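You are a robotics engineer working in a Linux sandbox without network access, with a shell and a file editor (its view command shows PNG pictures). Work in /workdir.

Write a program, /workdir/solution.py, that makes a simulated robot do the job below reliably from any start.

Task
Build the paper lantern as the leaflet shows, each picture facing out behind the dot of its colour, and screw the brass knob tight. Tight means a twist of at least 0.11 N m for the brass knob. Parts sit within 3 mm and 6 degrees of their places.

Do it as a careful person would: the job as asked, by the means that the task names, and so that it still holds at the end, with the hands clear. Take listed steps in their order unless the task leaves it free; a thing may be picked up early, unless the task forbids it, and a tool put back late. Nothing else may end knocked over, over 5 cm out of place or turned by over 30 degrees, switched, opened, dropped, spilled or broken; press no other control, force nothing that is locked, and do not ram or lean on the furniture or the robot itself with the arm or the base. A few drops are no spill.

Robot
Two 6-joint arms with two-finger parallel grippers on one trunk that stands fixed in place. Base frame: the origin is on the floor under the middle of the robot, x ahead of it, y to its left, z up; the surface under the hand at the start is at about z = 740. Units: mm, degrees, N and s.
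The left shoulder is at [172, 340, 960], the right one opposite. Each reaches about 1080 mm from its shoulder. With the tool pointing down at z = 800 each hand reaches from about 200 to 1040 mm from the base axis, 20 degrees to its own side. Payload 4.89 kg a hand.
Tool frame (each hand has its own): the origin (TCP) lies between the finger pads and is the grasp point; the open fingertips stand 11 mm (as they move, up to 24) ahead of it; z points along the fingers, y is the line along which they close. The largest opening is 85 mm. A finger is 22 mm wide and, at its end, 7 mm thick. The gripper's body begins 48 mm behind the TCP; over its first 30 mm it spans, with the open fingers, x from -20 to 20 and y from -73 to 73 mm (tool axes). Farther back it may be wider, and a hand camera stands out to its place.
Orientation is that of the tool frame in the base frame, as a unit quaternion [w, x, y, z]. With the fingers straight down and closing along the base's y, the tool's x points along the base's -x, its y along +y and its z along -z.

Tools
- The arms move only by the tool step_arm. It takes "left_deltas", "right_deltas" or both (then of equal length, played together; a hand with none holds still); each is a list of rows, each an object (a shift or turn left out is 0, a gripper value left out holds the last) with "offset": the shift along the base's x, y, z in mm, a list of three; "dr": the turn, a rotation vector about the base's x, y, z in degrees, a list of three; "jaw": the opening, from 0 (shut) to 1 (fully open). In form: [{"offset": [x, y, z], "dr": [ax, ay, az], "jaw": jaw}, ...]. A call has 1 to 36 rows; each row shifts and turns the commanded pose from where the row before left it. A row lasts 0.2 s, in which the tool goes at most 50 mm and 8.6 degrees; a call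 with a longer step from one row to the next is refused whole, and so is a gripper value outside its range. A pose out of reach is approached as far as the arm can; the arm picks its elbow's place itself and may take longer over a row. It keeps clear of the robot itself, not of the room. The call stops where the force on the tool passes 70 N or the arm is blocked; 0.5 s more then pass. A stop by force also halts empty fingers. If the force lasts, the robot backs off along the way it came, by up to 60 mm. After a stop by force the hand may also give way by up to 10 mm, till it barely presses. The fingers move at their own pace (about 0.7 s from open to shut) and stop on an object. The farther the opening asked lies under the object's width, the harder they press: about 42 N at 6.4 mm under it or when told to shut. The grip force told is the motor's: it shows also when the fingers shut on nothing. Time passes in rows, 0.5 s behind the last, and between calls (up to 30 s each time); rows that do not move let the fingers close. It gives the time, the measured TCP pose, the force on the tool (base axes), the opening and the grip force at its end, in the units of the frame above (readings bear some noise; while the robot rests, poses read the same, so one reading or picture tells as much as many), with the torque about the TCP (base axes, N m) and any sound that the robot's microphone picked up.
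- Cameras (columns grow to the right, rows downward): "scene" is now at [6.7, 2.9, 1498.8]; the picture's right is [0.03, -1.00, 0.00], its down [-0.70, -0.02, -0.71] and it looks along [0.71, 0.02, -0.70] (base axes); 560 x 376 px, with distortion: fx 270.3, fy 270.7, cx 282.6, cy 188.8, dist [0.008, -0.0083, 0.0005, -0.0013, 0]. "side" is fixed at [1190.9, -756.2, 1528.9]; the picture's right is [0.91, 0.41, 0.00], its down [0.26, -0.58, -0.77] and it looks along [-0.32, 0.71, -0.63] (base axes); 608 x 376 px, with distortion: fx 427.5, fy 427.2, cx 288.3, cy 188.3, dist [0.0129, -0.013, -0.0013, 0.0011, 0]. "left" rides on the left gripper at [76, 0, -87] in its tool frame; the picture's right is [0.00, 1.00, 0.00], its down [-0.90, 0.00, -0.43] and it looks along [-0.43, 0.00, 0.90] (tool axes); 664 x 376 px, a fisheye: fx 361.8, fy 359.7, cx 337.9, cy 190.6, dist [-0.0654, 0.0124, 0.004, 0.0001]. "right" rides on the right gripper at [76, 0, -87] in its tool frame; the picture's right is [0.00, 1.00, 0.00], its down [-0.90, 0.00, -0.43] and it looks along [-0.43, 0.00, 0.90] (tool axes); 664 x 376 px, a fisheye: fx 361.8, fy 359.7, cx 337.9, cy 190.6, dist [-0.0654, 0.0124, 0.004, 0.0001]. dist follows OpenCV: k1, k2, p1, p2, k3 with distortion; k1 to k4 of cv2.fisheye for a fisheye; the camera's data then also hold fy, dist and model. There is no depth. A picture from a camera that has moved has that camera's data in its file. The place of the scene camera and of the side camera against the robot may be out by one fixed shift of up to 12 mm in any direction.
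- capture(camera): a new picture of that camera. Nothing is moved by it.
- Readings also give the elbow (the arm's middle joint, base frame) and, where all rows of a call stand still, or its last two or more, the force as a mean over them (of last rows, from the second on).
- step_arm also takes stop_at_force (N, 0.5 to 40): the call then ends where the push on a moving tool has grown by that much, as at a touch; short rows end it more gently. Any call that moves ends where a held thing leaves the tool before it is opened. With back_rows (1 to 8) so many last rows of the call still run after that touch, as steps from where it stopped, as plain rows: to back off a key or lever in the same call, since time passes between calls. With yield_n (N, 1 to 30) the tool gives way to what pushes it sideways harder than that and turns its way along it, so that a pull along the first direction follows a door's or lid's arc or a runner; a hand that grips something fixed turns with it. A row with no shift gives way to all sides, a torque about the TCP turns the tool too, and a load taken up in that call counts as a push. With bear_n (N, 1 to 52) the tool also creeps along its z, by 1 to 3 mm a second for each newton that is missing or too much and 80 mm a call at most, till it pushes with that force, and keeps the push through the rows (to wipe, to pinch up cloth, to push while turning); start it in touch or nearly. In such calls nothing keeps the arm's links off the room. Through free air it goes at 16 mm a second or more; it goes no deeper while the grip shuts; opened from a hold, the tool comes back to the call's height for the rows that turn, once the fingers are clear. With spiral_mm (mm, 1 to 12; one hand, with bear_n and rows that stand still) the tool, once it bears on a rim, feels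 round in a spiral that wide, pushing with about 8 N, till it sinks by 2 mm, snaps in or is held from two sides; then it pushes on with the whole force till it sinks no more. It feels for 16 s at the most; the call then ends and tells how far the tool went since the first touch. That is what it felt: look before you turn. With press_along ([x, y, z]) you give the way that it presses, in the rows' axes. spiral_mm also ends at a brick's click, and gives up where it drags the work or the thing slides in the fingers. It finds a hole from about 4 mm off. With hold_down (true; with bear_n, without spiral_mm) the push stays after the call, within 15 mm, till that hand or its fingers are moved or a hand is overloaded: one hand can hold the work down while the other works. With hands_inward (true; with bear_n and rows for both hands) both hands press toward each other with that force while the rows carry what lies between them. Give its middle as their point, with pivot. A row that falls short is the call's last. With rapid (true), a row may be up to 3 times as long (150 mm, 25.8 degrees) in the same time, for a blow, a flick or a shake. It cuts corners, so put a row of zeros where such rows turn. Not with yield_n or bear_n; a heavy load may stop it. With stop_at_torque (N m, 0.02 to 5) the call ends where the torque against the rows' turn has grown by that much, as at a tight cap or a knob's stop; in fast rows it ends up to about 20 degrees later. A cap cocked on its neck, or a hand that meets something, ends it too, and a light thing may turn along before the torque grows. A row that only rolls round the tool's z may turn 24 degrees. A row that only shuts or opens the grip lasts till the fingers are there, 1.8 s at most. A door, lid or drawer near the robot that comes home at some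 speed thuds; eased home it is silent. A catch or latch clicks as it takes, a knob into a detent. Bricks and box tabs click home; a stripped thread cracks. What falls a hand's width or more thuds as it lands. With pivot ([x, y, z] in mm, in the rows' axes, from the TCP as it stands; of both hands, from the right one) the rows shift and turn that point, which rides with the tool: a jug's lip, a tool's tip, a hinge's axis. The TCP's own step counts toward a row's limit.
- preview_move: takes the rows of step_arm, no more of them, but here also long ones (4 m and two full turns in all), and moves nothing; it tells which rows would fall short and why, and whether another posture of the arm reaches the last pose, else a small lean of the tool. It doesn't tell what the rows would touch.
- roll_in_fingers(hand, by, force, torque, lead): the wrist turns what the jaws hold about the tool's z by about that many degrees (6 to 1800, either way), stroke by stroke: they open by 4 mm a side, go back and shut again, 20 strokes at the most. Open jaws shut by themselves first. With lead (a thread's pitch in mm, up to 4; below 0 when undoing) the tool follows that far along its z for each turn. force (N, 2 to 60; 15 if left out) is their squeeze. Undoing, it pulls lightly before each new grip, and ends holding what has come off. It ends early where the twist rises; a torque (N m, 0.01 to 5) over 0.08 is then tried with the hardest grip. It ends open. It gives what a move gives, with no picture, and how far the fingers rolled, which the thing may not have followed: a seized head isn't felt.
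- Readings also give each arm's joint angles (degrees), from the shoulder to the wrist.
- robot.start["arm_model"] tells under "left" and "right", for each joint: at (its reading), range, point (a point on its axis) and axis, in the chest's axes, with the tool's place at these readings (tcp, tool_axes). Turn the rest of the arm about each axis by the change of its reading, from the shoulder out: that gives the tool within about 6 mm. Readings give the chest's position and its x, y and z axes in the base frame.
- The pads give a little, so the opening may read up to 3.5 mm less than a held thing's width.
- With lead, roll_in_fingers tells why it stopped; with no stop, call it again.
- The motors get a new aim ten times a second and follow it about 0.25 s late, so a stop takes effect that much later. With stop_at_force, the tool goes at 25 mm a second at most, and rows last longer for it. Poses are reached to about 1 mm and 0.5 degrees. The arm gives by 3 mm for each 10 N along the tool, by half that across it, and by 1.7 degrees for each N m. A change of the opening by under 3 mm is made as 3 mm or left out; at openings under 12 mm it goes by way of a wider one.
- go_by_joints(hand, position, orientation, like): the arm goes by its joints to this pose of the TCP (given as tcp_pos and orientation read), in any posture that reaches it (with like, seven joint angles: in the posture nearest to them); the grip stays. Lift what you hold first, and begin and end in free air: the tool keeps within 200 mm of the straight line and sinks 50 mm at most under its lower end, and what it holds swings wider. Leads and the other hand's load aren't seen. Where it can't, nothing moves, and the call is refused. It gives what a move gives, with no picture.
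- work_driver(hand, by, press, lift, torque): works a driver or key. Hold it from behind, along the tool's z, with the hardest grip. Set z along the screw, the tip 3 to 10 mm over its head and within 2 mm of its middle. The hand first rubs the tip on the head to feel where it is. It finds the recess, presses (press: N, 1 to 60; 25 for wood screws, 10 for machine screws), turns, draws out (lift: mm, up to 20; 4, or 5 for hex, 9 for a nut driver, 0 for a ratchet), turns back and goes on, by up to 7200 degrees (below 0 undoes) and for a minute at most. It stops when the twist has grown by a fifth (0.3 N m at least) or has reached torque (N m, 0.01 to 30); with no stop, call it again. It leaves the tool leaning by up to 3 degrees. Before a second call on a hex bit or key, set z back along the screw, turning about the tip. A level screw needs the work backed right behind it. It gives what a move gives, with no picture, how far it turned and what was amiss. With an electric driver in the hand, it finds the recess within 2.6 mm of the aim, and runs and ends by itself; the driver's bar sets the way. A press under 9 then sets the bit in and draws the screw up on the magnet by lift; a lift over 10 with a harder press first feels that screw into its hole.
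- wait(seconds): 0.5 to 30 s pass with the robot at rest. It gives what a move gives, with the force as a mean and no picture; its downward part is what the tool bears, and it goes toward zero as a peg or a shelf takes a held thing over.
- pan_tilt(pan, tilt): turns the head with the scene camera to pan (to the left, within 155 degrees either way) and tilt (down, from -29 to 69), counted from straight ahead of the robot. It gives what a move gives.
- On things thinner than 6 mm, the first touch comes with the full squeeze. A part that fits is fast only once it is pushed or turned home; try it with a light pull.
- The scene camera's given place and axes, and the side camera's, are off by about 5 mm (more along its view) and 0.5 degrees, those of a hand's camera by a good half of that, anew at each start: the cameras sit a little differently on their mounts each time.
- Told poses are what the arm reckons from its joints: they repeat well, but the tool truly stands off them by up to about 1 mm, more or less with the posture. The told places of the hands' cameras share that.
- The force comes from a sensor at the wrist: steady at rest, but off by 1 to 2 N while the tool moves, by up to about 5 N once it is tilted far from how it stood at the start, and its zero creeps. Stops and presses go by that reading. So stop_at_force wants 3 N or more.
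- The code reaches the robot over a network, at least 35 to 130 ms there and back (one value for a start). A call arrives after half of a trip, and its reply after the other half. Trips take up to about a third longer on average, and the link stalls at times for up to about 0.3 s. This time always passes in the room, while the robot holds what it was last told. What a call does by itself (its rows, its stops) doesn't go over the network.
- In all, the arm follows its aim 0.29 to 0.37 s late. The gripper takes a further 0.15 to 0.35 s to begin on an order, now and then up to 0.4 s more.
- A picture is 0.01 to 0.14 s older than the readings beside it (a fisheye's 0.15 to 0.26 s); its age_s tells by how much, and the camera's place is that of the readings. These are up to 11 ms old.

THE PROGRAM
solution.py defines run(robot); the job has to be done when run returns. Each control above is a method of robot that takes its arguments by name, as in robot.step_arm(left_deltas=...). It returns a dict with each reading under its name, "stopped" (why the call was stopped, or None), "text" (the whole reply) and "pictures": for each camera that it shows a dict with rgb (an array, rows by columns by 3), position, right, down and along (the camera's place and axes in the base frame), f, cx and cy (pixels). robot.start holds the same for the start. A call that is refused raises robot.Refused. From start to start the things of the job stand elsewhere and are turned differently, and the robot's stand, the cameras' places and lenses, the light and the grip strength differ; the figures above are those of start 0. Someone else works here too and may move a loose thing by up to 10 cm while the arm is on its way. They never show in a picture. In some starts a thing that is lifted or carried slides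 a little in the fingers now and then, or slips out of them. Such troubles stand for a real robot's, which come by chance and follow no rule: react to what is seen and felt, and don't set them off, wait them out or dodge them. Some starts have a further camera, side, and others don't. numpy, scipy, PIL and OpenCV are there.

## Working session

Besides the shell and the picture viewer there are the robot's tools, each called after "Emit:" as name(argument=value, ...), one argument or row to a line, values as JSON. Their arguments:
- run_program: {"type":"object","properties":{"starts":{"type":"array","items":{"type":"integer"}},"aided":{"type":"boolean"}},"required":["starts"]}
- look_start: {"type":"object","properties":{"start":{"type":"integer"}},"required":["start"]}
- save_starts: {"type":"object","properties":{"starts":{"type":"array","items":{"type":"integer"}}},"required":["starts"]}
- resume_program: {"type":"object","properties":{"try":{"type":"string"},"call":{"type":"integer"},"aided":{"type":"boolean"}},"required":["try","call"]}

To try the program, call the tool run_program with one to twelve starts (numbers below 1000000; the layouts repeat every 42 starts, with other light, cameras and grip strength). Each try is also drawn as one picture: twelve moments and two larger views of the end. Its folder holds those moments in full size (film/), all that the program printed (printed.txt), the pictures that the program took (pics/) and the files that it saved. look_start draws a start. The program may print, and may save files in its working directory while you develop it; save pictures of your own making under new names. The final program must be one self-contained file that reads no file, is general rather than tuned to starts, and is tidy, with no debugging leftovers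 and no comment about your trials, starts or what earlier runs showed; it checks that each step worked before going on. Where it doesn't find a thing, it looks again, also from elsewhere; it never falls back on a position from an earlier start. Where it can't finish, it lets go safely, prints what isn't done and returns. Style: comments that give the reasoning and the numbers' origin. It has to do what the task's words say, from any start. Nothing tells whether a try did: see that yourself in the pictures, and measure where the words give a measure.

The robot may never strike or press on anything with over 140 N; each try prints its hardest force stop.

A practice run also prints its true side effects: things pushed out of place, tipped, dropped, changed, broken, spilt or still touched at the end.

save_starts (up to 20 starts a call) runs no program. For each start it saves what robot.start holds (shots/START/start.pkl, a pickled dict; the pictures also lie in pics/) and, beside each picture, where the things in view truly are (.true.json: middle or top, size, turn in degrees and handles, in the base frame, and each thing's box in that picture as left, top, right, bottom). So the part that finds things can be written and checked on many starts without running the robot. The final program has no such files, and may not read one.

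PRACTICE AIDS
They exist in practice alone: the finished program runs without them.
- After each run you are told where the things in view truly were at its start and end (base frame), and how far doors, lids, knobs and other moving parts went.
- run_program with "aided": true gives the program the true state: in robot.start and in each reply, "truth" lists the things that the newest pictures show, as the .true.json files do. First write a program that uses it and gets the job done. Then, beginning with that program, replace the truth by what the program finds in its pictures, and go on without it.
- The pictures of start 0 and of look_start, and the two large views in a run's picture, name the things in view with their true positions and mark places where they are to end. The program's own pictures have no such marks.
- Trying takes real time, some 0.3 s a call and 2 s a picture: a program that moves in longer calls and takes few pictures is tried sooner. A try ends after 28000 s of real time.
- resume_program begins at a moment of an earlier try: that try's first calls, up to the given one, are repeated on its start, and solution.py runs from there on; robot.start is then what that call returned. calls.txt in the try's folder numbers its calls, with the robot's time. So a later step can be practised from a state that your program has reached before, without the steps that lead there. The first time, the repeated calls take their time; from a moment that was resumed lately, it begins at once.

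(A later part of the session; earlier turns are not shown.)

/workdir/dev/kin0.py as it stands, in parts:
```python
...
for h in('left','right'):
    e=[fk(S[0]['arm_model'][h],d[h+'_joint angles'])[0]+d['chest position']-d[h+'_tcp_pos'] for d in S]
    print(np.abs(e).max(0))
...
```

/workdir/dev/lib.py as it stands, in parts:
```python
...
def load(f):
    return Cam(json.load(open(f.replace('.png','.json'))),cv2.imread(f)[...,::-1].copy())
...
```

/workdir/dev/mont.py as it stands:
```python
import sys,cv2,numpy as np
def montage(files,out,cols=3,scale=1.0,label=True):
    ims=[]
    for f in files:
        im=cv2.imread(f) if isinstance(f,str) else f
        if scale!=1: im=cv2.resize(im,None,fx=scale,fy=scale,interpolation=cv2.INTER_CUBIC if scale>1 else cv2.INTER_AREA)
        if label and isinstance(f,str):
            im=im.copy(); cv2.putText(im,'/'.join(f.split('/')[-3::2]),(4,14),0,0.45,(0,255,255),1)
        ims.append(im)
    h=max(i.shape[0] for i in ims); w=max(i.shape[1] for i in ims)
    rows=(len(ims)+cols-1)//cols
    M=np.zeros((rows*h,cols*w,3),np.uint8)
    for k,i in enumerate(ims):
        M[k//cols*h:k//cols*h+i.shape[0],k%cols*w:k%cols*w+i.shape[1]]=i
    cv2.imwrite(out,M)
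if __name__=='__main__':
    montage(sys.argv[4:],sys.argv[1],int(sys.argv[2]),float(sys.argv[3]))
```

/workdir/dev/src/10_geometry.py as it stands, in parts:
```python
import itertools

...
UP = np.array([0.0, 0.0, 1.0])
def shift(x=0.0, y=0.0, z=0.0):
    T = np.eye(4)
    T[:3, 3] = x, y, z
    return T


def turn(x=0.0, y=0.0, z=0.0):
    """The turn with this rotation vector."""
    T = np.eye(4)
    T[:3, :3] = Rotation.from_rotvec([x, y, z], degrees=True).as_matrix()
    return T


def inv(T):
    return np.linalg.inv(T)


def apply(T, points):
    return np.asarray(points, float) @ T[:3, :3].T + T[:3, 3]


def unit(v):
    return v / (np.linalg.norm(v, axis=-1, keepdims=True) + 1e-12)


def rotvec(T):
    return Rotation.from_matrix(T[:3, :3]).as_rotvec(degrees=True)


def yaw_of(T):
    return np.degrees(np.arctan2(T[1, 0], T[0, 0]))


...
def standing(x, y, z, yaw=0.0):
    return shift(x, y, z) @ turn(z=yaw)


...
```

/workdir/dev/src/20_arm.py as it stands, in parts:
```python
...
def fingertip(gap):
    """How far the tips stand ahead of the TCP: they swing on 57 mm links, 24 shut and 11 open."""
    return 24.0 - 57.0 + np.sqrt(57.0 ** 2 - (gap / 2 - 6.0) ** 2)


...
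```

View /tmp/m.png

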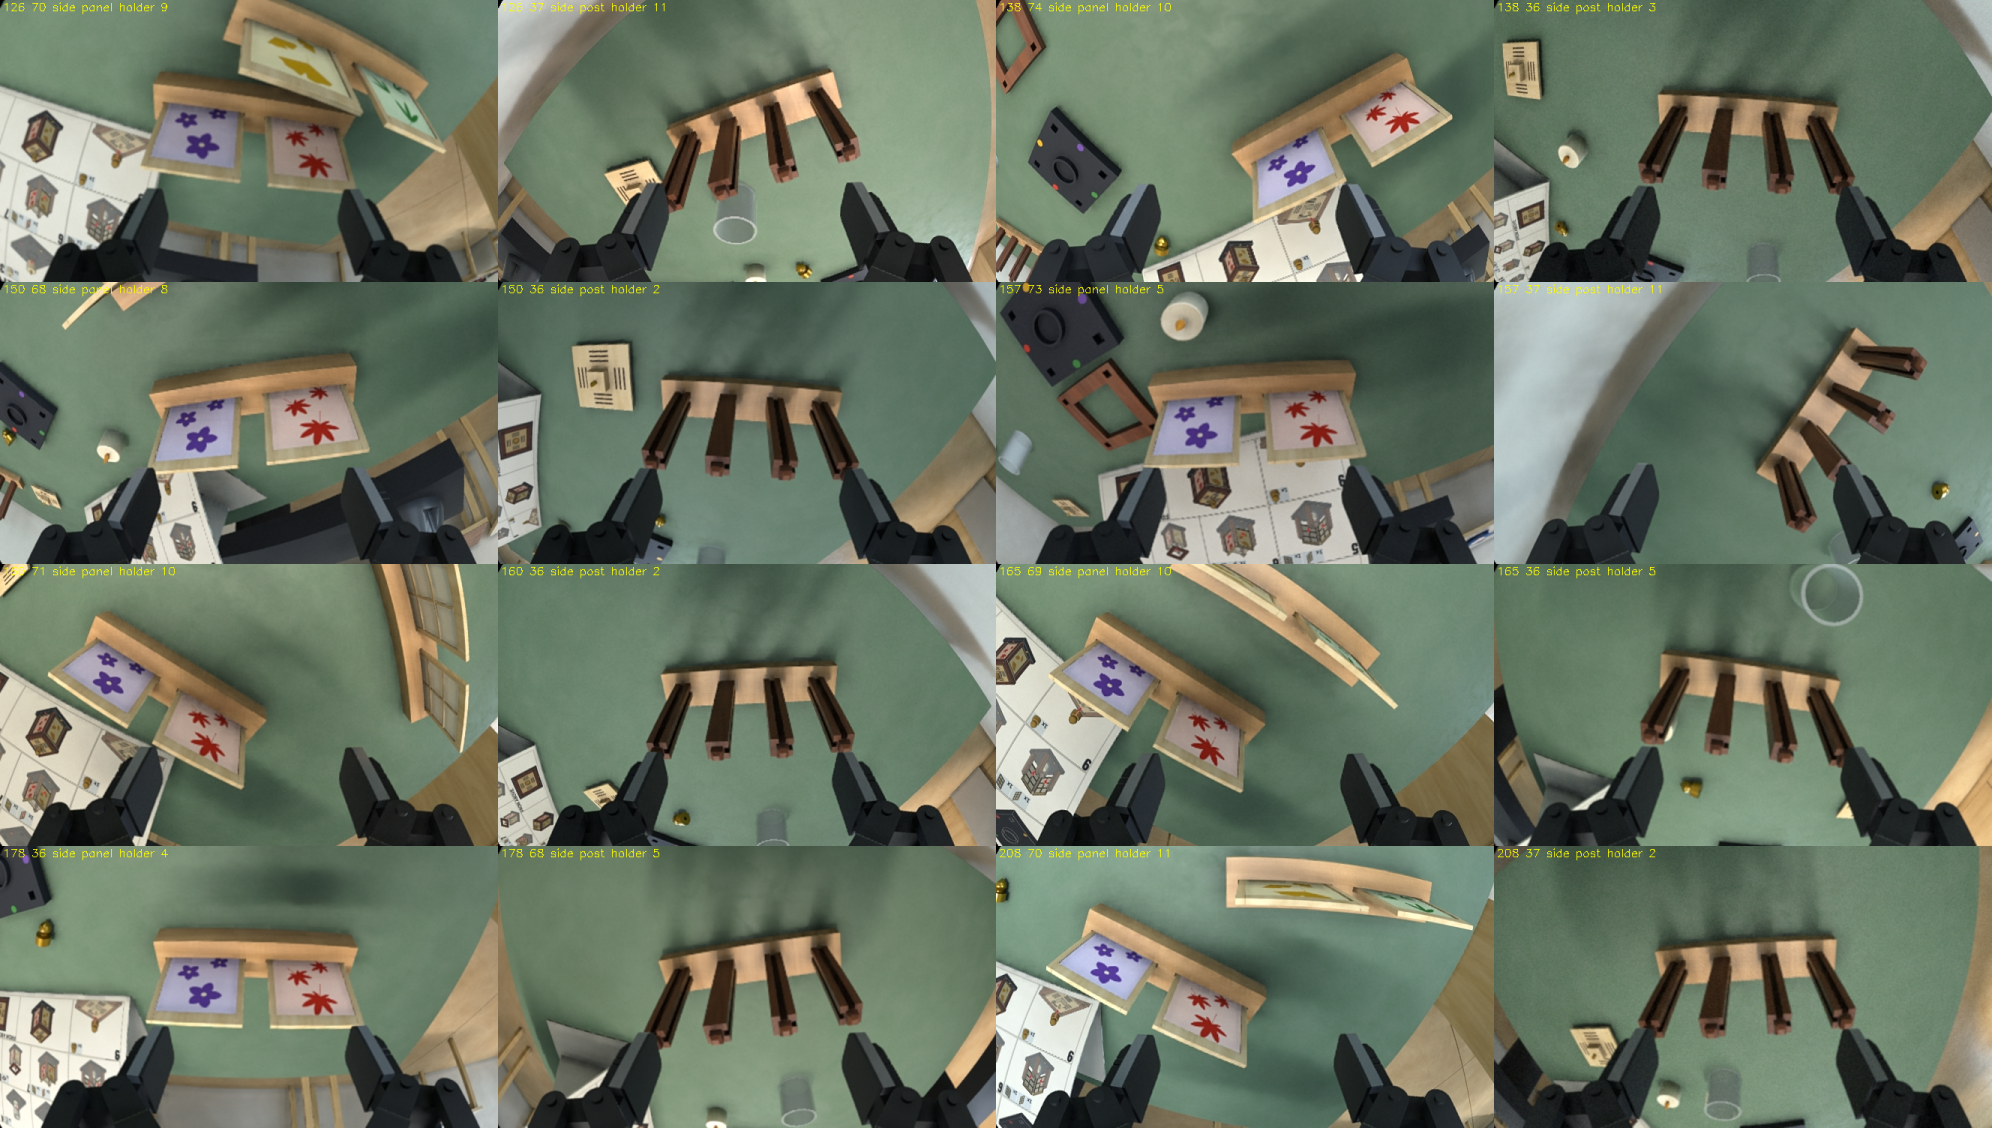

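```bash
cd /workdir; cat > dev/src/30_vision.py <<'EOF'
# ----------------------------------------------------------------------------
# Vision: shapes are fitted to the edges in the pictures of the hand cameras
# ----------------------------------------------------------------------------

CORNERS = np.array(list(itertools.product((-1, 1), repeat=3)), float)
DIRECTIONS = 8


def finger_blocks(gap):
    """Boxes (pose in the tool frame, half sizes) round the pads and the links behind them."""
    tip, half = fingertip(gap), gap / 2
    return [(shift(0, s * (half + out), tip - back), np.array(size)) for s in (1, -1)
            for out, back, size in ((4, 20, (12, 5, 21)), (12, 43, (15, 12, 20)), (20, 58, (20, 19, 13)))]


class View:
    """A fisheye picture with the camera's pose, and the tool's pose and opening at that time."""

    def __init__(self, picture, hand):
        self.rgb = np.asarray(picture["rgb"], np.float32)
        self.size = np.array(self.rgb.shape[1::-1])
        self.focal = np.array([picture["f"], picture["fy"]])
        self.centre = np.array([picture["cx"], picture["cy"]])
        self.dist = np.array(picture["dist"], float)
        self.told = shift(*picture["position"])
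        u, _, vt = np.linalg.svd(np.array([picture["right"], picture["down"], picture["along"]]).T)
        self.told[:3, :3] = u @ vt
        self.hand, self.tool, self.gap = hand, hand.pose, hand.gap
        self.smooth = cv2.GaussianBlur(self.rgb, (0, 0), 0.7)

    @property
    def pose(self):
        return self.told @ self.hand.camera_error

    @property
    def blocks(self):
        return [(self.tool @ T, half) for T, half in finger_blocks(self.gap)]

    def project(self, points):
        """Pixels of points in the camera's frame."""
        radius = np.hypot(points[..., 0], points[..., 1]) + 1e-9
        angle = np.arctan2(radius, points[..., 2])
        bent = angle * np.polyval([*self.dist[::-1], 1.0], angle ** 2)
        return points[..., :2] * (bent / radius)[..., None] * self.focal + self.centre

    def pixels(self, points):
        return self.project(apply(inv(self.pose), points))

    def rays(self, pixels):
        flat = (np.asarray(pixels, float) - self.centre) / self.focal
        bent = np.linalg.norm(flat, axis=-1, keepdims=True) + 1e-9
        angle = bent
        for _ in range(6):
            angle = bent / np.polyval([*self.dist[::-1], 1.0], angle ** 2)
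        return np.concatenate([flat / bent * np.sin(angle), np.cos(angle)], -1) @ self.pose[:3, :3].T

    def on_level(self, pixels, z):
        rays, eye = self.rays(pixels), self.pose[:3, 3]
        return eye + rays * (z - eye[2]) / np.minimum(rays[..., 2:], -0.05)

    def inside(self, pixels, margin=4):
        return np.all((pixels >= margin) & (pixels <= self.size - 1 - margin), -1)

    def shows(self, points, blocks=()):
        """Which points lie in the picture with no finger or block in front of them."""
        points = np.atleast_2d(points)
        return self.inside(self.pixels(points)) & ~hidden(points, self.pose[:3, 3], [*self.blocks, *blocks])

    @functools.cached_property
    def edge_maps(self):
        """For each direction, how clearly (0 to 1) an edge with that normal passes near each pixel."""
        level = cv2.blur(self.rgb.mean(2), (5, 5))[..., None] + 30.0
        gx, gy = (cv2.Sobel(self.smooth, cv2.CV_32F, *order) / (8 * level) for order in ((1, 0), (0, 1)))
        a, b = (gx * gx - gy * gy).sum(2), 2 * (gx * gy).sum(2)
        strength = np.hypot(a, b) + 1e-9
        clear = strength / (strength + 0.05 ** 2)
        maps = []
        for angle in np.arange(DIRECTIONS) * 2 * np.pi / DIRECTIONS:
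            match = np.maximum(a * np.cos(angle) + b * np.sin(angle), 0) / strength
            maps.append(cv2.GaussianBlur(clear * match ** 2, (0, 0), 1.0))
        return np.array(maps, np.float16)

    def find_edges(self, pixels, normals, reach):
        """For each pixel, the offset along its normal to the best edge near it, and how clear that is."""
        steps = np.arange(-reach - 1.0, reach + 1.01, 0.5)
        along = normals[:, ::-1] * [1, -1]
        line = pixels[:, None] + steps[:, None] * normals[:, None]
        profile = np.mean([sample(self.smooth, line + k * along[:, None]) for k in (-1.2, 0, 1.2)], 0)
        slope = np.linalg.norm(profile[:, 2:] - profile[:, :-2], axis=-1)
        left, middle, right = slope[:, :-2], slope[:, 1:-1], slope[:, 2:]
        contrast = middle / (profile[:, 2:-2].mean(-1) + 30.0)
        clear = contrast ** 2 / (contrast ** 2 + 0.04 ** 2) * ((middle >= left) & (middle > right))
        offsets = steps[2:-2] + 0.25 * (right - left) / np.maximum(2 * middle - left - right, 1e-6)
        best = np.argmax(clear * np.exp(-0.5 * (steps[2:-2] / reach) ** 2), 1)[:, None]
        clear = np.take_along_axis(clear, best, 1)[:, 0]
        return np.where(clear > 0, np.take_along_axis(offsets, best, 1)[:, 0], 0.0), clear


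def sample(image, pixels):
    pixels = np.asarray(pixels, np.float32)
    return cv2.remap(image, pixels[..., 0], pixels[..., 1], cv2.INTER_CUBIC, borderMode=cv2.BORDER_REPLICATE)


def hidden(points, eye, blocks):
    """Which points have one of the boxes between them and the eye."""
    result = np.zeros(len(points), bool)
    for T, half in blocks:
        start = (points - T[:3, 3]) @ T[:3, :3]
        way = (eye - points) @ T[:3, :3] + 1e-9
        a, b = (-half - start) / way, (half - start) / way
        result |= np.maximum(np.minimum(a, b).max(1), 0) < np.minimum(np.maximum(a, b).min(1), 1)
    return result


class Shape:
    """Short pieces of edge, each with the normals of the faces that meet in it, and boxes that hide them."""

    def __init__(self, spacing=3.0):
        self.spacing = spacing
        self.pieces = np.zeros((0, 4, 3))  # middle, span, two normals
        self.sharp = np.zeros(0, bool)
        self.blocks = []

    def line(self, a, b, first, second, sharp=True):
        a, b = np.array(a, float), np.array(b, float)
        count = max(1, round(np.linalg.norm(b - a) / self.spacing))
        pieces = [(a + (k + 0.5) / count * (b - a), (b - a) / count, first, second) for k in range(count)]
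        self.pieces = np.concatenate([self.pieces, np.array(pieces, float)])
        self.sharp = np.append(self.sharp, [sharp] * count)
        return self

    def mark(self, corners, normal=UP):
        """A closed outline on a flat face."""
        for a, b in zip(corners, np.roll(corners, 1, 0)):
            self.line(a, b, normal, normal)
        return self

    def box(self, half_x, half_y, low, high, x=0.0, y=0.0):
        middle, half = np.array([x, y, (low + high) / 2]), np.array([half_x, half_y, (high - low) / 2])
        for along, first, second in (np.roll(np.eye(3), k, 0) for k in range(3)):
            for s, t in itertools.product((1, -1), repeat=2):
                edge = middle + (s * first + t * second) * half
                self.line(edge - along * half, edge + along * half, s * first, t * second)
        return self.block(half_x, half_y, low, high, x, y)

    def block(self, half_x, half_y, low, high, x=0.0, y=0.0):
        # A little smaller than the thing, so that it does not hide the edges on its own surface.
        self.blocks.append((shift(x, y, (low + high) / 2), np.array([half_x, half_y, (high - low) / 2]) - 0.15))
        return self

    def lathe(self, profile, sectors=40):
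        """A turned body; the profile (radius, height) runs from the bottom round the outside to the top."""
        profile = np.array(profile, float)
        normals = unit(np.diff(profile, axis=0)[:, ::-1] * [1, -1])
        step = 2 * np.pi / sectors

        def swung(pair, angle):
            return pair[0] * np.cos(angle), pair[0] * np.sin(angle), pair[1]

        for angle in np.arange(sectors) * step:
            for a, b, normal in zip(profile, profile[1:], normals):
                if abs(normal[0]) > 0.1:
                    self.line(swung(a, angle), swung(b, angle), swung(normal, angle - step / 2),
                              swung(normal, angle + step / 2), sharp=False)
            for a, below, above in zip(profile[1:], normals, normals[1:]):
                self.line(swung(a, angle - step / 2), swung(a, angle + step / 2), swung(below, angle),
                          swung(above, angle), sharp=below @ above < 0.5)
        return self

    def add(self, other, T):
        pieces = other.pieces @ T[:3, :3].T
        pieces[:, 0] += T[:3, 3]
        self.pieces = np.concatenate([self.pieces, pieces])
        self.sharp = np.append(self.sharp, other.sharp)
        self.blocks += [(T @ B, half) for B, half in other.blocks]
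        return self

    def outline(self, view, into_camera, blocks=()):
        """The pieces that a view shows: points in the shape's frame, pixels, normals and lengths in the picture."""
        eye = inv(into_camera)[:3, 3]
        front = np.einsum("nkj,nj->nk", self.pieces[:, 2:], eye - self.pieces[:, 0]) > 0
        pieces = self.pieces[(front[:, 0] != front[:, 1]) | (front[:, 0] & self.sharp)]
        from_world = inv(view.pose @ into_camera)
        blocks = self.blocks + [(from_world @ T, half) for T, half in [*view.blocks, *blocks]]
        pixels = view.project(apply(into_camera, pieces[:, 0]))
        keep = view.inside(pixels) & ~hidden(pieces[:, 0], eye, blocks)
        pieces, pixels = pieces[keep], pixels[keep]
        span = view.project(apply(into_camera, pieces[:, 0] + pieces[:, 1])) - pixels
        return pieces[:, 0], pixels, unit(span[:, ::-1] * [1, -1]), np.linalg.norm(span, axis=1)


def rectangle(half_x, half_y, z, x=0.0, y=0.0):
    return [(x + s * half_x, y + t * half_y, z) for s, t in ((1, 1), (-1, 1), (-1, -1), (1, -1))]


def circle(radius, z, x=0.0, y=0.0, count=16):
    # The corners lie a little outside, so that the middles of the sides lie on the circle.
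    radius /= np.cos(np.pi / count)
    return [(x + radius * np.cos(a), y + radius * np.sin(a), z) for a in np.arange(count) * 2 * np.pi / count]


def sweep(shape, views, poses, reach, blocks=(), axes=((1, 0, 0), (0, 1, 0))):
    """Shift each pose by up to reach along the axes; gives the one that lies best on edges, and its score."""
    nearest = min(np.linalg.norm(view.pose[:3, 3] - poses[0][:3, 3]) / view.focal[0] for view in views)
    steps = np.linspace(-reach, reach, 2 * int(reach / (2 * nearest)) + 3)  # about two pixels apart
    grid = np.array(list(itertools.product(steps, repeat=len(axes))), np.float32)
    best = poses[0], 0.0
    for T in poses:
        total, weight = np.zeros(len(grid)), 30.0
        for view in views:
            points, pixels, normals, lengths = shape.outline(view, inv(view.pose) @ T, blocks)
            chosen = np.random.default_rng(0).permutation(len(points))[:120]
            if len(chosen) < 8:
                continue
            points, pixels, normals, lengths = apply(T, points[chosen]), pixels[chosen], normals[chosen], lengths[chosen]
            slopes = np.array([view.pixels(points + axis) - pixels for axis in axes], np.float32)
            u, v = (np.clip(pixels[:, k].astype(np.float32) + 0.5 + grid @ slopes[..., k], 0, view.size[k] - 1)
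                    .astype(np.int32) for k in (0, 1))
            direction = np.round(np.arctan2(normals[:, 1], normals[:, 0]) * DIRECTIONS / np.pi).astype(int)
            total += view.edge_maps[direction % DIRECTIONS, v, u].astype(np.float32) @ lengths
            weight += lengths.sum()
        if total.max() / weight > best[1]:
            best = shift(*grid[total.argmax()] @ np.array(axes)) @ T, total.max() / weight
    return best


def adjust(shape, views, place, spreads, blocks=(), reaches=(3.0, 2.0, 1.5, 1.5)):
    """Find the values for which place(values, view), the shape's pose in the camera's frame, lies on edges.

    spreads says how far each value may be expected to lie from zero. Also gives
    the share of the visible outline that has an edge on it, and its length in pixels."""
    spreads = np.array(spreads, float)
    values, free = np.zeros(len(spreads)), np.flatnonzero(spreads)
    for reach in reaches:
        rows = [np.zeros((0, len(free) + 3))]
        for view in views:
            points, pixels, normals, lengths = shape.outline(view, place(values, view), blocks)
            if len(points):
                slopes = [((view.project(apply(place(values + 0.05 * np.eye(len(values))[k], view), points))
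                            - pixels) * normals).sum(1) / 0.05 for k in free]
                rows.append(np.column_stack([*slopes, *view.find_edges(pixels, normals, reach), lengths]))
        rows = np.concatenate(rows)
        slopes, (offsets, clear, lengths) = rows[:, :-3], rows[:, -3:].T
        change = np.zeros(len(free))
        for scale in np.linspace(0.5 * reach, 0.5, 5):
            # An edge is good to about half a pixel, and its errors hang together over some 8 pixels.
            weights = clear * lengths / (8 * 0.5 ** 2) / (1 + ((offsets - slopes @ change) / scale) ** 2)
            change = np.linalg.solve(slopes.T * weights @ slopes + np.diag(spreads[free] ** -2),
                                     slopes.T * weights @ offsets - values[free] / spreads[free] ** 2)
        values[free] += change
    on_edge = clear * (np.abs(offsets - slopes @ change) < 1.0)
    return values, on_edge @ lengths / (lengths.sum() + 10.0), lengths.sum()


def small_move(values):
    return shift(*values[:3]) @ turn(*values[3:6])


def refine(shape, views, T, spreads, blocks=(), about=None, **options):
    """Fit a pose, shifting and turning it in its own frame or in the frame `about`; gives pose and support."""
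    about = T if about is None else about
    rest = inv(about) @ T
    values, support, _ = adjust(shape, views, lambda values, view: inv(view.pose) @ about @ small_move(values) @ rest,
                                spreads, blocks, **options)
    return about @ small_move(values) @ rest, support


EOF
sed -i 's/^import itertools/import functools\nimport itertools/' dev/src/10_geometry.py
cat > dev/src/40_shapes.py <<'EOF'
# ----------------------------------------------------------------------------
# The kit. Sizes are measured in close pictures; each origin is the middle of the thing's underside.
# ----------------------------------------------------------------------------

PITCH = 48.0  # from the lantern's axis to the middle of a side
DOTS = {"red": 0, "green": 90, "purple": 180, "yellow": 270}  # seen from the base's middle
QUARTERS = [turn(z=a) for a in (0, 90, 180, 270)]
BASE_TOP = 18.0


def base_shape():
    shape = Shape().box(66, 66, 0, BASE_TOP).lathe([(24.5, BASE_TOP), (24.5, 26), (20, 26), (20, 25)])
    side = Shape().mark(rectangle(6.2, 6.2, BASE_TOP, PITCH, PITCH)).mark(circle(5.75, BASE_TOP, 59))
    for quarter in QUARTERS:
        shape.add(side, quarter)
    return shape


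def post_shape():
    """The grooves face its x and y."""
    return Shape().box(9, 9, 11, 121).mark(rectangle(2.5, 2.5, 130))


def lid_shape():
    shape = Shape().box(42, 42, 10, 16).box(13, 13, 16, 25).lathe([(3.2, 25), (3.2, 35), (0, 35)], 12)
    return shape


def frame_shape():
    shape = Shape().box(60, 60, 0, 11).mark(rectangle(38, 38, 11))
    for quarter in QUARTERS:
        shape.add(Shape().mark(rectangle(5, 5, 11, PITCH, PITCH)), quarter)
    return shape


SHAPES = {
    "base": base_shape(),
    "candle": Shape().lathe([(0, 0), (19, 0), (19, 32), (0, 32)]),
    "chimney": Shape().lathe([(25, 0), (27.5, 0), (27.5, 66), (25, 66), (25, 65)]),
    "post": post_shape(),
    "panel": Shape().box(42.5, 2, 0, 108),
    "frame": frame_shape(),
    "lid": lid_shape(),
    "knob": Shape(2.0).lathe([(0, 0), (12.4, 0), (12.4, 12), (5.5, 12), (5.5, 15), (8.3, 18.5), (9.5, 22.5), (8, 26.5), (4, 30), (0, 33)], 28),
    "post holder": Shape().box(22, 100, 0, 18),
    "panel holder": Shape().box(108, 24, 0, 28),
}
EOF
cat > dev/vdev.py <<'EOF'
import sys,glob,pickle,time,os
sys.path.insert(0,'/workdir/dev')
for _f in sorted(glob.glob('/workdir/dev/src/[1-8]*.py')): exec(compile(open(_f).read(),_f,'exec'))
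from mont import montage
np.set_printoptions(precision=2,suppress=True,linewidth=170)
class FakeHand:
    def __init__(s,name): s.name=name; s.camera_error=np.eye(4)
def mkview(d,hands):
    h=hands[d['camera']]; r=d['reading']; q=r[h.name+'_orientation']
    h.pose=shift(*r[h.name+'_tcp_pos']); h.pose[:3,:3]=Rotation.from_quat([*q[1:],q[0]]).as_matrix(); h.gap=r[h.name+'_finger_gap']
    v=View(d['pic'],h); v.truth=d['truth']; return v
class Run:
    def __init__(s,pat):
        s.dir=glob.glob('/workdir/runs/*'+pat)[0]; s.name=os.path.basename(s.dir); s.hands={n:FakeHand(n) for n in('left','right')}
        if os.path.exists(s.dir+'/info.pkl'):
            s.info=pickle.load(open(s.dir+'/info.pkl','rb')); s.things=s.info['things']
        if os.path.exists(s.dir+'/cal.pkl'):
            for n,e in pickle.load(open(s.dir+'/cal.pkl','rb')).items(): s.hands[n].camera_error=e
    def view(s,n):
        v=mkview(pickle.load(open('%s/cap/%04d.pkl'%(s.dir,n),'rb')),s.hands); v.n=n; return v
    def views(s,*tags,hand=None):
        out=[]
        for n,t in s.info['tags'].items():
            if any(t.startswith(k) or (k.startswith('*') and k[1:] in t and not t.startswith('side')) for k in tags):
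                v=s.view(n); v.tag=t
                if hand in (None,v.hand.name): out.append(v)
        return out
    def true(s,name): return [t for t in s.things if t['name'].endswith(name)]
def true_pose(t):
    if 'knob' in t['name'] and t['tilt']>45: return standing(*t['centre'][:2],751.2,t['yaw']+36)@turn(y=103)@shift(z=-16.5)
    return standing(*t['centre'][:2],t['foot_top_z'][0],t['yaw'])
def draw(view,items,zoom=3,pad=25,blocks=()):
    pts=[]
    for shape,T in items:
        _,px,nr,ln=shape.outline(view,inv(view.pose)@T,blocks); pts.append((px,nr,ln))
    allp=np.concatenate([p[0] for p in pts]+[np.zeros((0,2))])
    if not len(allp): allp=np.array([[0,0],view.size])
    lo=np.maximum(allp.min(0)-pad,0).astype(int); hi=np.minimum(allp.max(0)+pad,view.size).astype(int)
    im=cv2.resize(view.rgb[lo[1]:hi[1],lo[0]:hi[0],::-1].astype(np.uint8),None,fx=zoom,fy=zoom,interpolation=cv2.INTER_CUBIC)
    for px,nr,ln in pts:
        for p in px:
            q=(p-lo+0.5)*zoom-0.5; cv2.circle(im,(int(q[0]*16),int(q[1]*16)),14,(255,255,0),-1,cv2.LINE_AA,4)
    return im
def tile(ims,out='/tmp/m.png',W=1900):
    rows=[[]]
    for im in ims:
        if rows[-1] and sum(i.shape[1] for i in rows[-1])+im.shape[1]>W: rows.append([])
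        rows[-1].append(im[:,:W])
    H=sum(max(i.shape[0] for i in r) for r in rows); o=np.zeros((H,max(sum(i.shape[1] for i in r) for r in rows),3),np.uint8); y=0
    for r in rows:
        x=0
        for i in r: o[y:y+i.shape[0],x:x+i.shape[1]]=i; x+=i.shape[1]
        y+=max(i.shape[0] for i in r)
    cv2.imwrite(out,o)
RUNS=[os.path.basename(p) for p in sorted(glob.glob('/workdir/runs/019_*')+glob.glob('/workdir/runs/020_*'))]
EOF
cat > /tmp/cal.py <<'EOF'
exec(open('/workdir/dev/vdev.py').read())
S=SHAPES['base']
for name in RUNS:
    r=Run(name); B=true_pose(r.true('base')[0]); cal={}
    for h in r.hands.values():
        h.camera_error=np.eye(4)
        vs=r.views('calib',hand=h.name); t0=time.time()
        # per-view poses first
        singles=[]
        for v in vs:
            T,sc=sweep(S,[v],[B@turn(z=a) for a in(-2,0,2)],12)
            T,su=refine(S,[v],T,[5,5,5,1,1,2],reaches=(5,3,2,1.5)); singles.append((inv(v.told)@T,su))
        pts=np.array(rectangle(60,60,18))
        def res(x): return np.r_[np.concatenate([(apply(v.told@small_move(x[:6])@M,pts)-apply(B@small_move(x[6:]),pts)).ravel() for v,(M,su) in zip(vs,singles)]),x/[5,5,5,.5,.5,.5,9,9,1,.1,.1,5]*0.5]
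        x=optimize.least_squares(res,np.zeros(12),loss='soft_l1').x
        E,B1=small_move(x[:6]),B@small_move(x[6:])
        h.camera_error=E
        y,su,n=adjust(S,vs,lambda y,v: inv(v.pose@small_move(y[:6]))@B1@small_move(y[6:]),[3,3,3,.5,.5,.5,3,3,1,.05,.05,2])
        h.camera_error=cal[h.name]=E@small_move(y[:6]); B2=B1@small_move(y[6:])
        d=np.array([refine(S,[v],B2,[2,2,0,0,0,1])[0][:2,3]-B2[:2,3] for v in vs])
        print(name[4:],h.name[0],'err',h.camera_error[:3,3],rotvec(h.camera_error),'base',B2[:3,3]-B[:3,3],'%.2f'%(yaw_of(inv(B)@B2)),'sup %.2f'%su,'scat',np.abs(d).max(0),'%.1fs'%(time.time()-t0))
    pickle.dump(cal,open(r.dir+'/cal.pkl','wb'))
tile([draw(v,[(S,B2)],2) for v in vs])
EOF
python /tmp/cal.py
```

```text
start100 l err [-0.87 -1.77  3.66] [-0.12  0.02  0.53] base [ 0.8   1.29 -0.03] -0.28 sup 0.79 scat [0.19 0.22] 0.7s
start100 r err [-0.77 -1.03  1.47] [-0.32  0.04 -0.08] base [ 0.03 -0.27 -0.44] 0.25 sup 0.77 scat [0.09 0.32] 0.6s
start166 l err [-2.89 -0.3   2.86] [-0.11 -0.08  0.12] base [-0.05 -0.18 -0.29] -0.03 sup 0.76 scat [0.2  0.17] 0.6s
start166 r err [-1.66 -0.27  4.41] [-0.59  0.03  0.37] base [ 0.07 -0.04 -0.04] -0.38 sup 0.71 scat [0.3  0.31] 0.6s
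start77 l err [ 3.04 -0.79  1.77] [-0.37  0.16 -0.22] base [ 0.56 -0.91  0.84] 0.29 sup 0.78 scat [0.13 0.16] 0.6s
start77 r err [ 1.84 -1.83 -5.79] [-0.16  0.39 -0.31] base [ 0.1  -0.42 -0.42] 0.24 sup 0.76 scat [0.12 0.46] 0.6s
start94 l err [-0.36  1.39  4.12] [-0.2  -0.14  0.19] base [ 0.05  0.3  -0.4 ] 0.04 sup 0.77 scat [0.12 0.11] 0.6s
start94 r err [-0.51 -2.36 -0.52] [ 0.03  0.23 -0.45] base [ 0.21  0.11 -0.27] 0.45 sup 0.67 scat [1.16 0.4 ] 0.6s
start126 l err [-1.88 -0.12 -3.32] [-0.22  0.15 -0.06] base [-0.34  0.19 -0.81] 0.17 sup 0.78 scat [0.14 0.11] 0.6s
start126 r err [-0.02 -4.84 -2.94] [-0.64 -0.06 -0.16] base [ 0.14 -0.43 -0.67] -0.05 sup 0.68 scat [0.45 0.49] 0.7s
start138 l err [ 0.52 -1.47  0.46] [-0.26 -0.18  0.01] base [ 0.01  0.38 -1.3 ] -0.13 sup 0.74 scat [0.43 0.48] 0.5s
start138 r err [ 0.48 -0.99  0.49] [-0.4  -0.06  0.01] base [-0.01 -0.79  0.41] -0.09 sup 0.73 scat [0.26 0.18] 0.6s
start150 l err [-0.49 -1.61  1.43] [-0.23  0.28 -0.36] base [ 0.33 -0.42 -0.91] 0.30 sup 0.72 scat [0.35 0.21] 0.6s
start150 r err [ 0.44 -0.72  4.39] [-0.25  0.25 -0.28] base [-0.29 -0.33 -0.27] 0.48 sup 0.76 scat [0.27 0.21] 0.6s
start157 l err [ 0.25 -0.79 -0.42] [-0.61  0.22 -0.36] base [-0.43 -0.12 -0.78] 0.11 sup 0.74 scat [0.23 0.15] 0.6s
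start157 r err [-3.33 -0.98  1.3 ] [-0.32  0.32  0.1 ] base [-0.87 -0.71 -0.93] 0.30 sup 0.73 scat [0.51 0.12] 0.6s
start160 l err [-2.94 -3.14  4.6 ] [ 0.11  1.06 -0.49] base [-0.96 -0.23 -6.03] 0.57 sup 0.36 scat [1.29 0.63] 0.6s
start160 r err [1.51 0.1  2.13] [-0.27 -0.25  0.29] base [ 0.02  0.53 -0.13] -0.24 sup 0.74 scat [0.26 0.28] 0.6s
start165 l err [-2.65  0.77  0.62] [ 0.11  0.06 -0.38] base [-0.28 -0.14 -0.13] 0.03 sup 0.76 scat [0.09 0.13] 0.6s
start165 r err [-1.68 -3.29  2.06] [-0.39 -0.23 -0.23] base [-0.3   0.02 -0.47] 0.01 sup 0.78 scat [0.11 0.12] 0.6s
start178 l err [-1.96  0.87 -3.61] [-0.06 -0.37  0.27] base [-0.19 -1.12 -0.87] -0.39 sup 0.74 scat [0.23 0.32] 0.6s
start178 r err [-0.61 -1.31  5.29] [-0.36  0.16  0.13] base [-0.25 -0.4  -0.21] -0.16 sup 0.73 scat [0.17 0.23] 0.6s
start208 l err [-0.31  1.07  0.5 ] [-0.15  0.28 -0.05] base [-0.31  1.27 -0.62] -0.06 sup 0.74 scat [0.16 0.08] 0.6s
start208 r err [ 1.05 -2.33  0.68] [-0.21  0.11  0.27] base [ 0.4  -1.03 -1.17] 0.01 sup 0.75 scat [0.24 0.17] 0.6s
```

View /tmp/m.png

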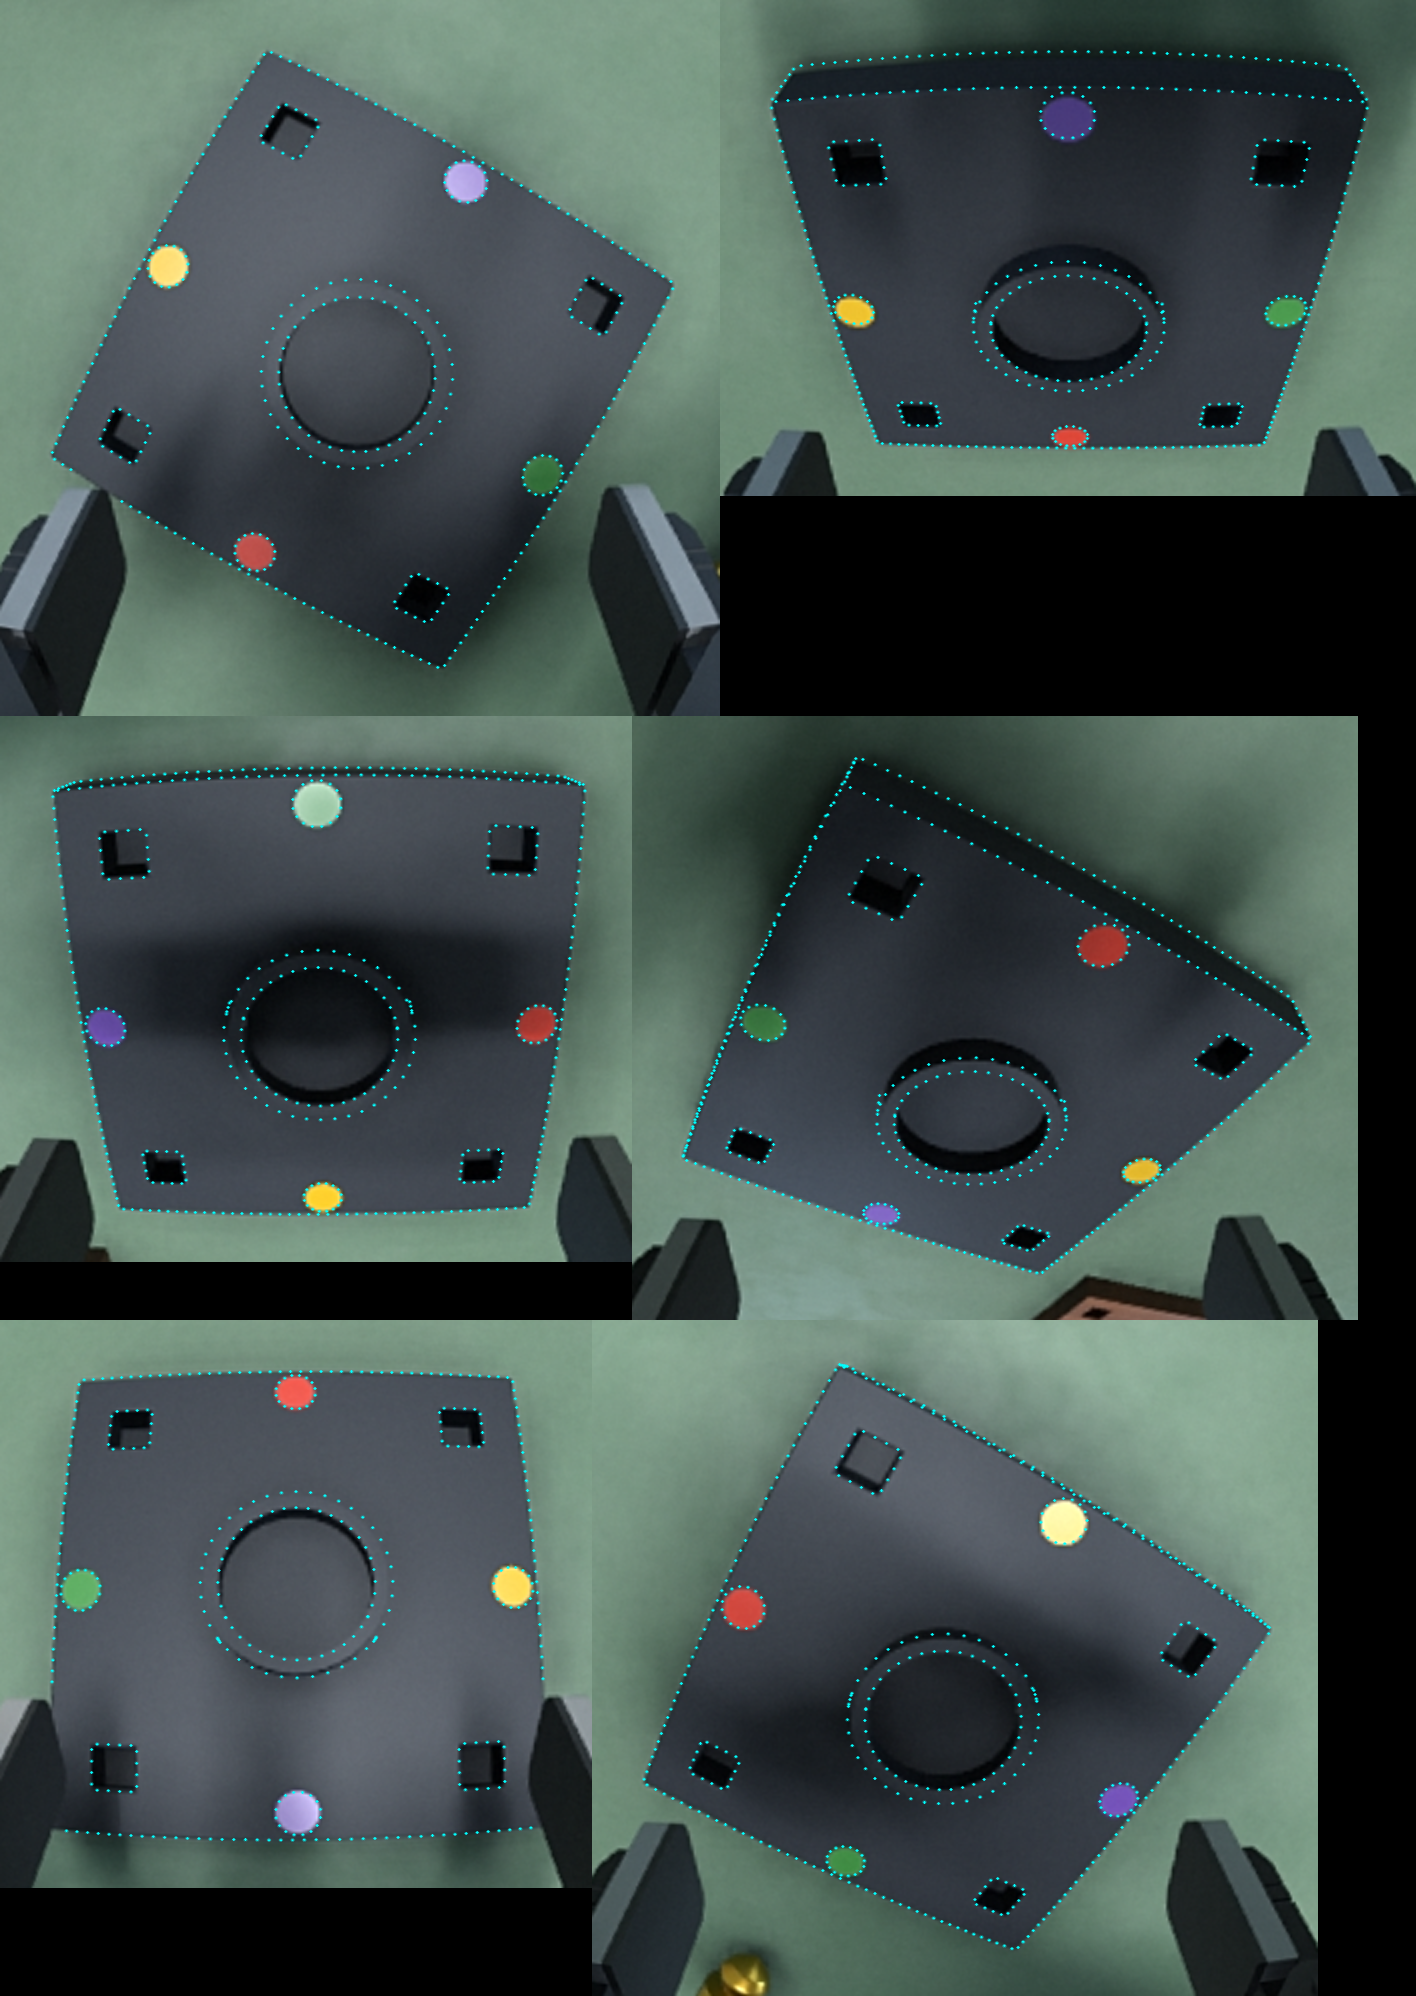

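```bash
cd /workdir; cat > dev/dims.py <<'EOF'
exec(open('/workdir/dev/vdev.py').read())
from scipy.spatial import cKDTree
def fit_dims(build,dims,groups,iters=3,reach=2.0,intr=False,minsup=0.3):
    """groups: list of dict(views,place(values,view),spreads,blocks)"""
    names=list(dims); p=np.array([dims[k] for k in names],float)
    for it in range(iters):
        S=build(**dict(zip(names,p))); alts=[build(**dict(zip(names,p+0.002*np.eye(len(p))[k]))) for k in range(len(p))]
        tree=cKDTree(S.pieces[:,0]); ng=len(p)+(5 if intr else 0); Hs=np.eye(ng)*0.3; gs=np.zeros(ng); sups=[]; rms=[]
        for g in groups:
            sp=np.array(g['spreads'],float); free=np.flatnonzero(sp); bl=g.get('blocks',())
            x,su,n=adjust(S,g['views'],g['place'],sp,bl); sups.append(su); g['x']=x; g['su']=su
            if su<minsup: continue
            R=[]
            for v in g['views']:
                T=g['place'](x,v); P,px,nr,ln=S.outline(v,T,bl)
                if not len(P): continue
                idx=tree.query(P)[1]; d=lambda q,h:((q-px)*nr).sum(1)/h
                cols=[d(v.project(apply(g['place'](x+0.05*np.eye(len(x))[k],v),P)),0.05) for k in free]
                cols+=[d(v.project(apply(T,a.pieces[idx,0])),0.002) if len(a.pieces)==len(S.pieces) else 0*ln for a in alts]
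                if intr:
                    e=(px-v.centre); r2=((e/v.focal)**2).sum(1)
                    cols+=[e[:,0]*nr[:,0]/362,e[:,1]*nr[:,1]/362,nr[:,0],nr[:,1],(e*nr).sum(1)*r2/100]
                R.append(np.column_stack([*cols,*v.find_edges(px,nr,reach),ln]))
            R=np.concatenate(R); J=R[:,:-3]; off,cl,ln=R[:,-3:].T; w=cl*ln/2/(1+(off/0.8)**2); rms.append(np.median(np.abs(off[cl>0.5])))
            A=J.T*w@J; b=J.T*w@off; n=len(free); A[:n,:n]+=np.diag(sp[free]**-2); b[:n]-=x[free]/sp[free]**2
            K=np.linalg.solve(A[:n,:n],A[:n,n:]); Hs+=A[n:,n:]-A[n:,:n]@K; gs+=b[n:]-K.T@b[:n]
        d=np.linalg.solve(Hs,gs); p+=1.3*d[:len(p)]
        print(' '.join('%s=%.2f'%kv for kv in zip(names,p)),d[len(p):] if intr else '','sup %.2f min %.2f medres %.2f'%(np.mean(sups),min(sups),np.mean(rms)))
    print('   sd',np.sqrt(np.diag(np.linalg.inv(Hs))))
    return build(**dict(zip(names,p)))
EOF
cat > /tmp/cal2.py <<'EOF'
exec(open('/workdir/dev/dims.py').read())
def build(half,ro,ri,rz,sock,dot,dr,dz,z0):
    shape = Shape().box(half, half, z0, BASE_TOP).lathe([(0,18),(ro, BASE_TOP), (ro, rz), (ri, rz), (ri, 25)])
    side = Shape().mark(rectangle(sock, sock, BASE_TOP, PITCH, PITCH)).mark(circle(dot, dz, dr))
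    for q in QUARTERS: shape.add(side, q)
    return shape
G=[]
for name in RUNS:
    r=Run(name); B=true_pose(r.true('base')[0])
    for h in r.hands.values():
        G.append(dict(views=r.views('calib',hand=h.name),place=lambda y,v,B=B: inv(v.pose@small_move(y[:6]))@B@small_move(y[6:]),spreads=[3,3,3,.5,.5,.5,3,3,1,.05,.05,2],name=name+h.name))
fit_dims(build,dict(half=66,ro=24.5,ri=20,rz=26,sock=6.2,dot=5.75,dr=59,dz=18,z0=0),G,intr=True,minsup=0.6)
print(np.mean([g['x'] for g in G if g['su']>0.6],0))
EOF
python /tmp/cal2.py
```

```text
half=65.95 ro=23.92 ri=19.69 rz=26.02 sock=6.01 dot=5.55 dr=58.62 dz=18.48 z0=1.28 [ 0.79  0.54 -0.07 -2.82 -0.95] sup 0.70 min 0.21 medres 0.40
half=65.94 ro=23.48 ri=19.68 rz=26.12 sock=5.97 dot=5.56 dr=58.61 dz=18.51 z0=2.09 [ 0.78  0.62  0.21 -1.92 -0.71] sup 0.78 min 0.22 medres 0.31
half=65.93 ro=23.36 ri=19.67 rz=26.18 sock=5.96 dot=5.56 dr=58.60 dz=18.55 z0=2.35 [ 0.8   0.6   0.23 -0.54 -0.33] sup 0.82 min 0.23 medres 0.27
   sd [0.01 0.01 0.01 0.01 0.   0.   0.01 0.01 0.02 0.15 0.16 0.23 0.22 0.09]
[-0.03  0.23  0.32  0.05  0.01  0.   -0.05  0.02 -0.43  0.04 -0.08  0.03]
```

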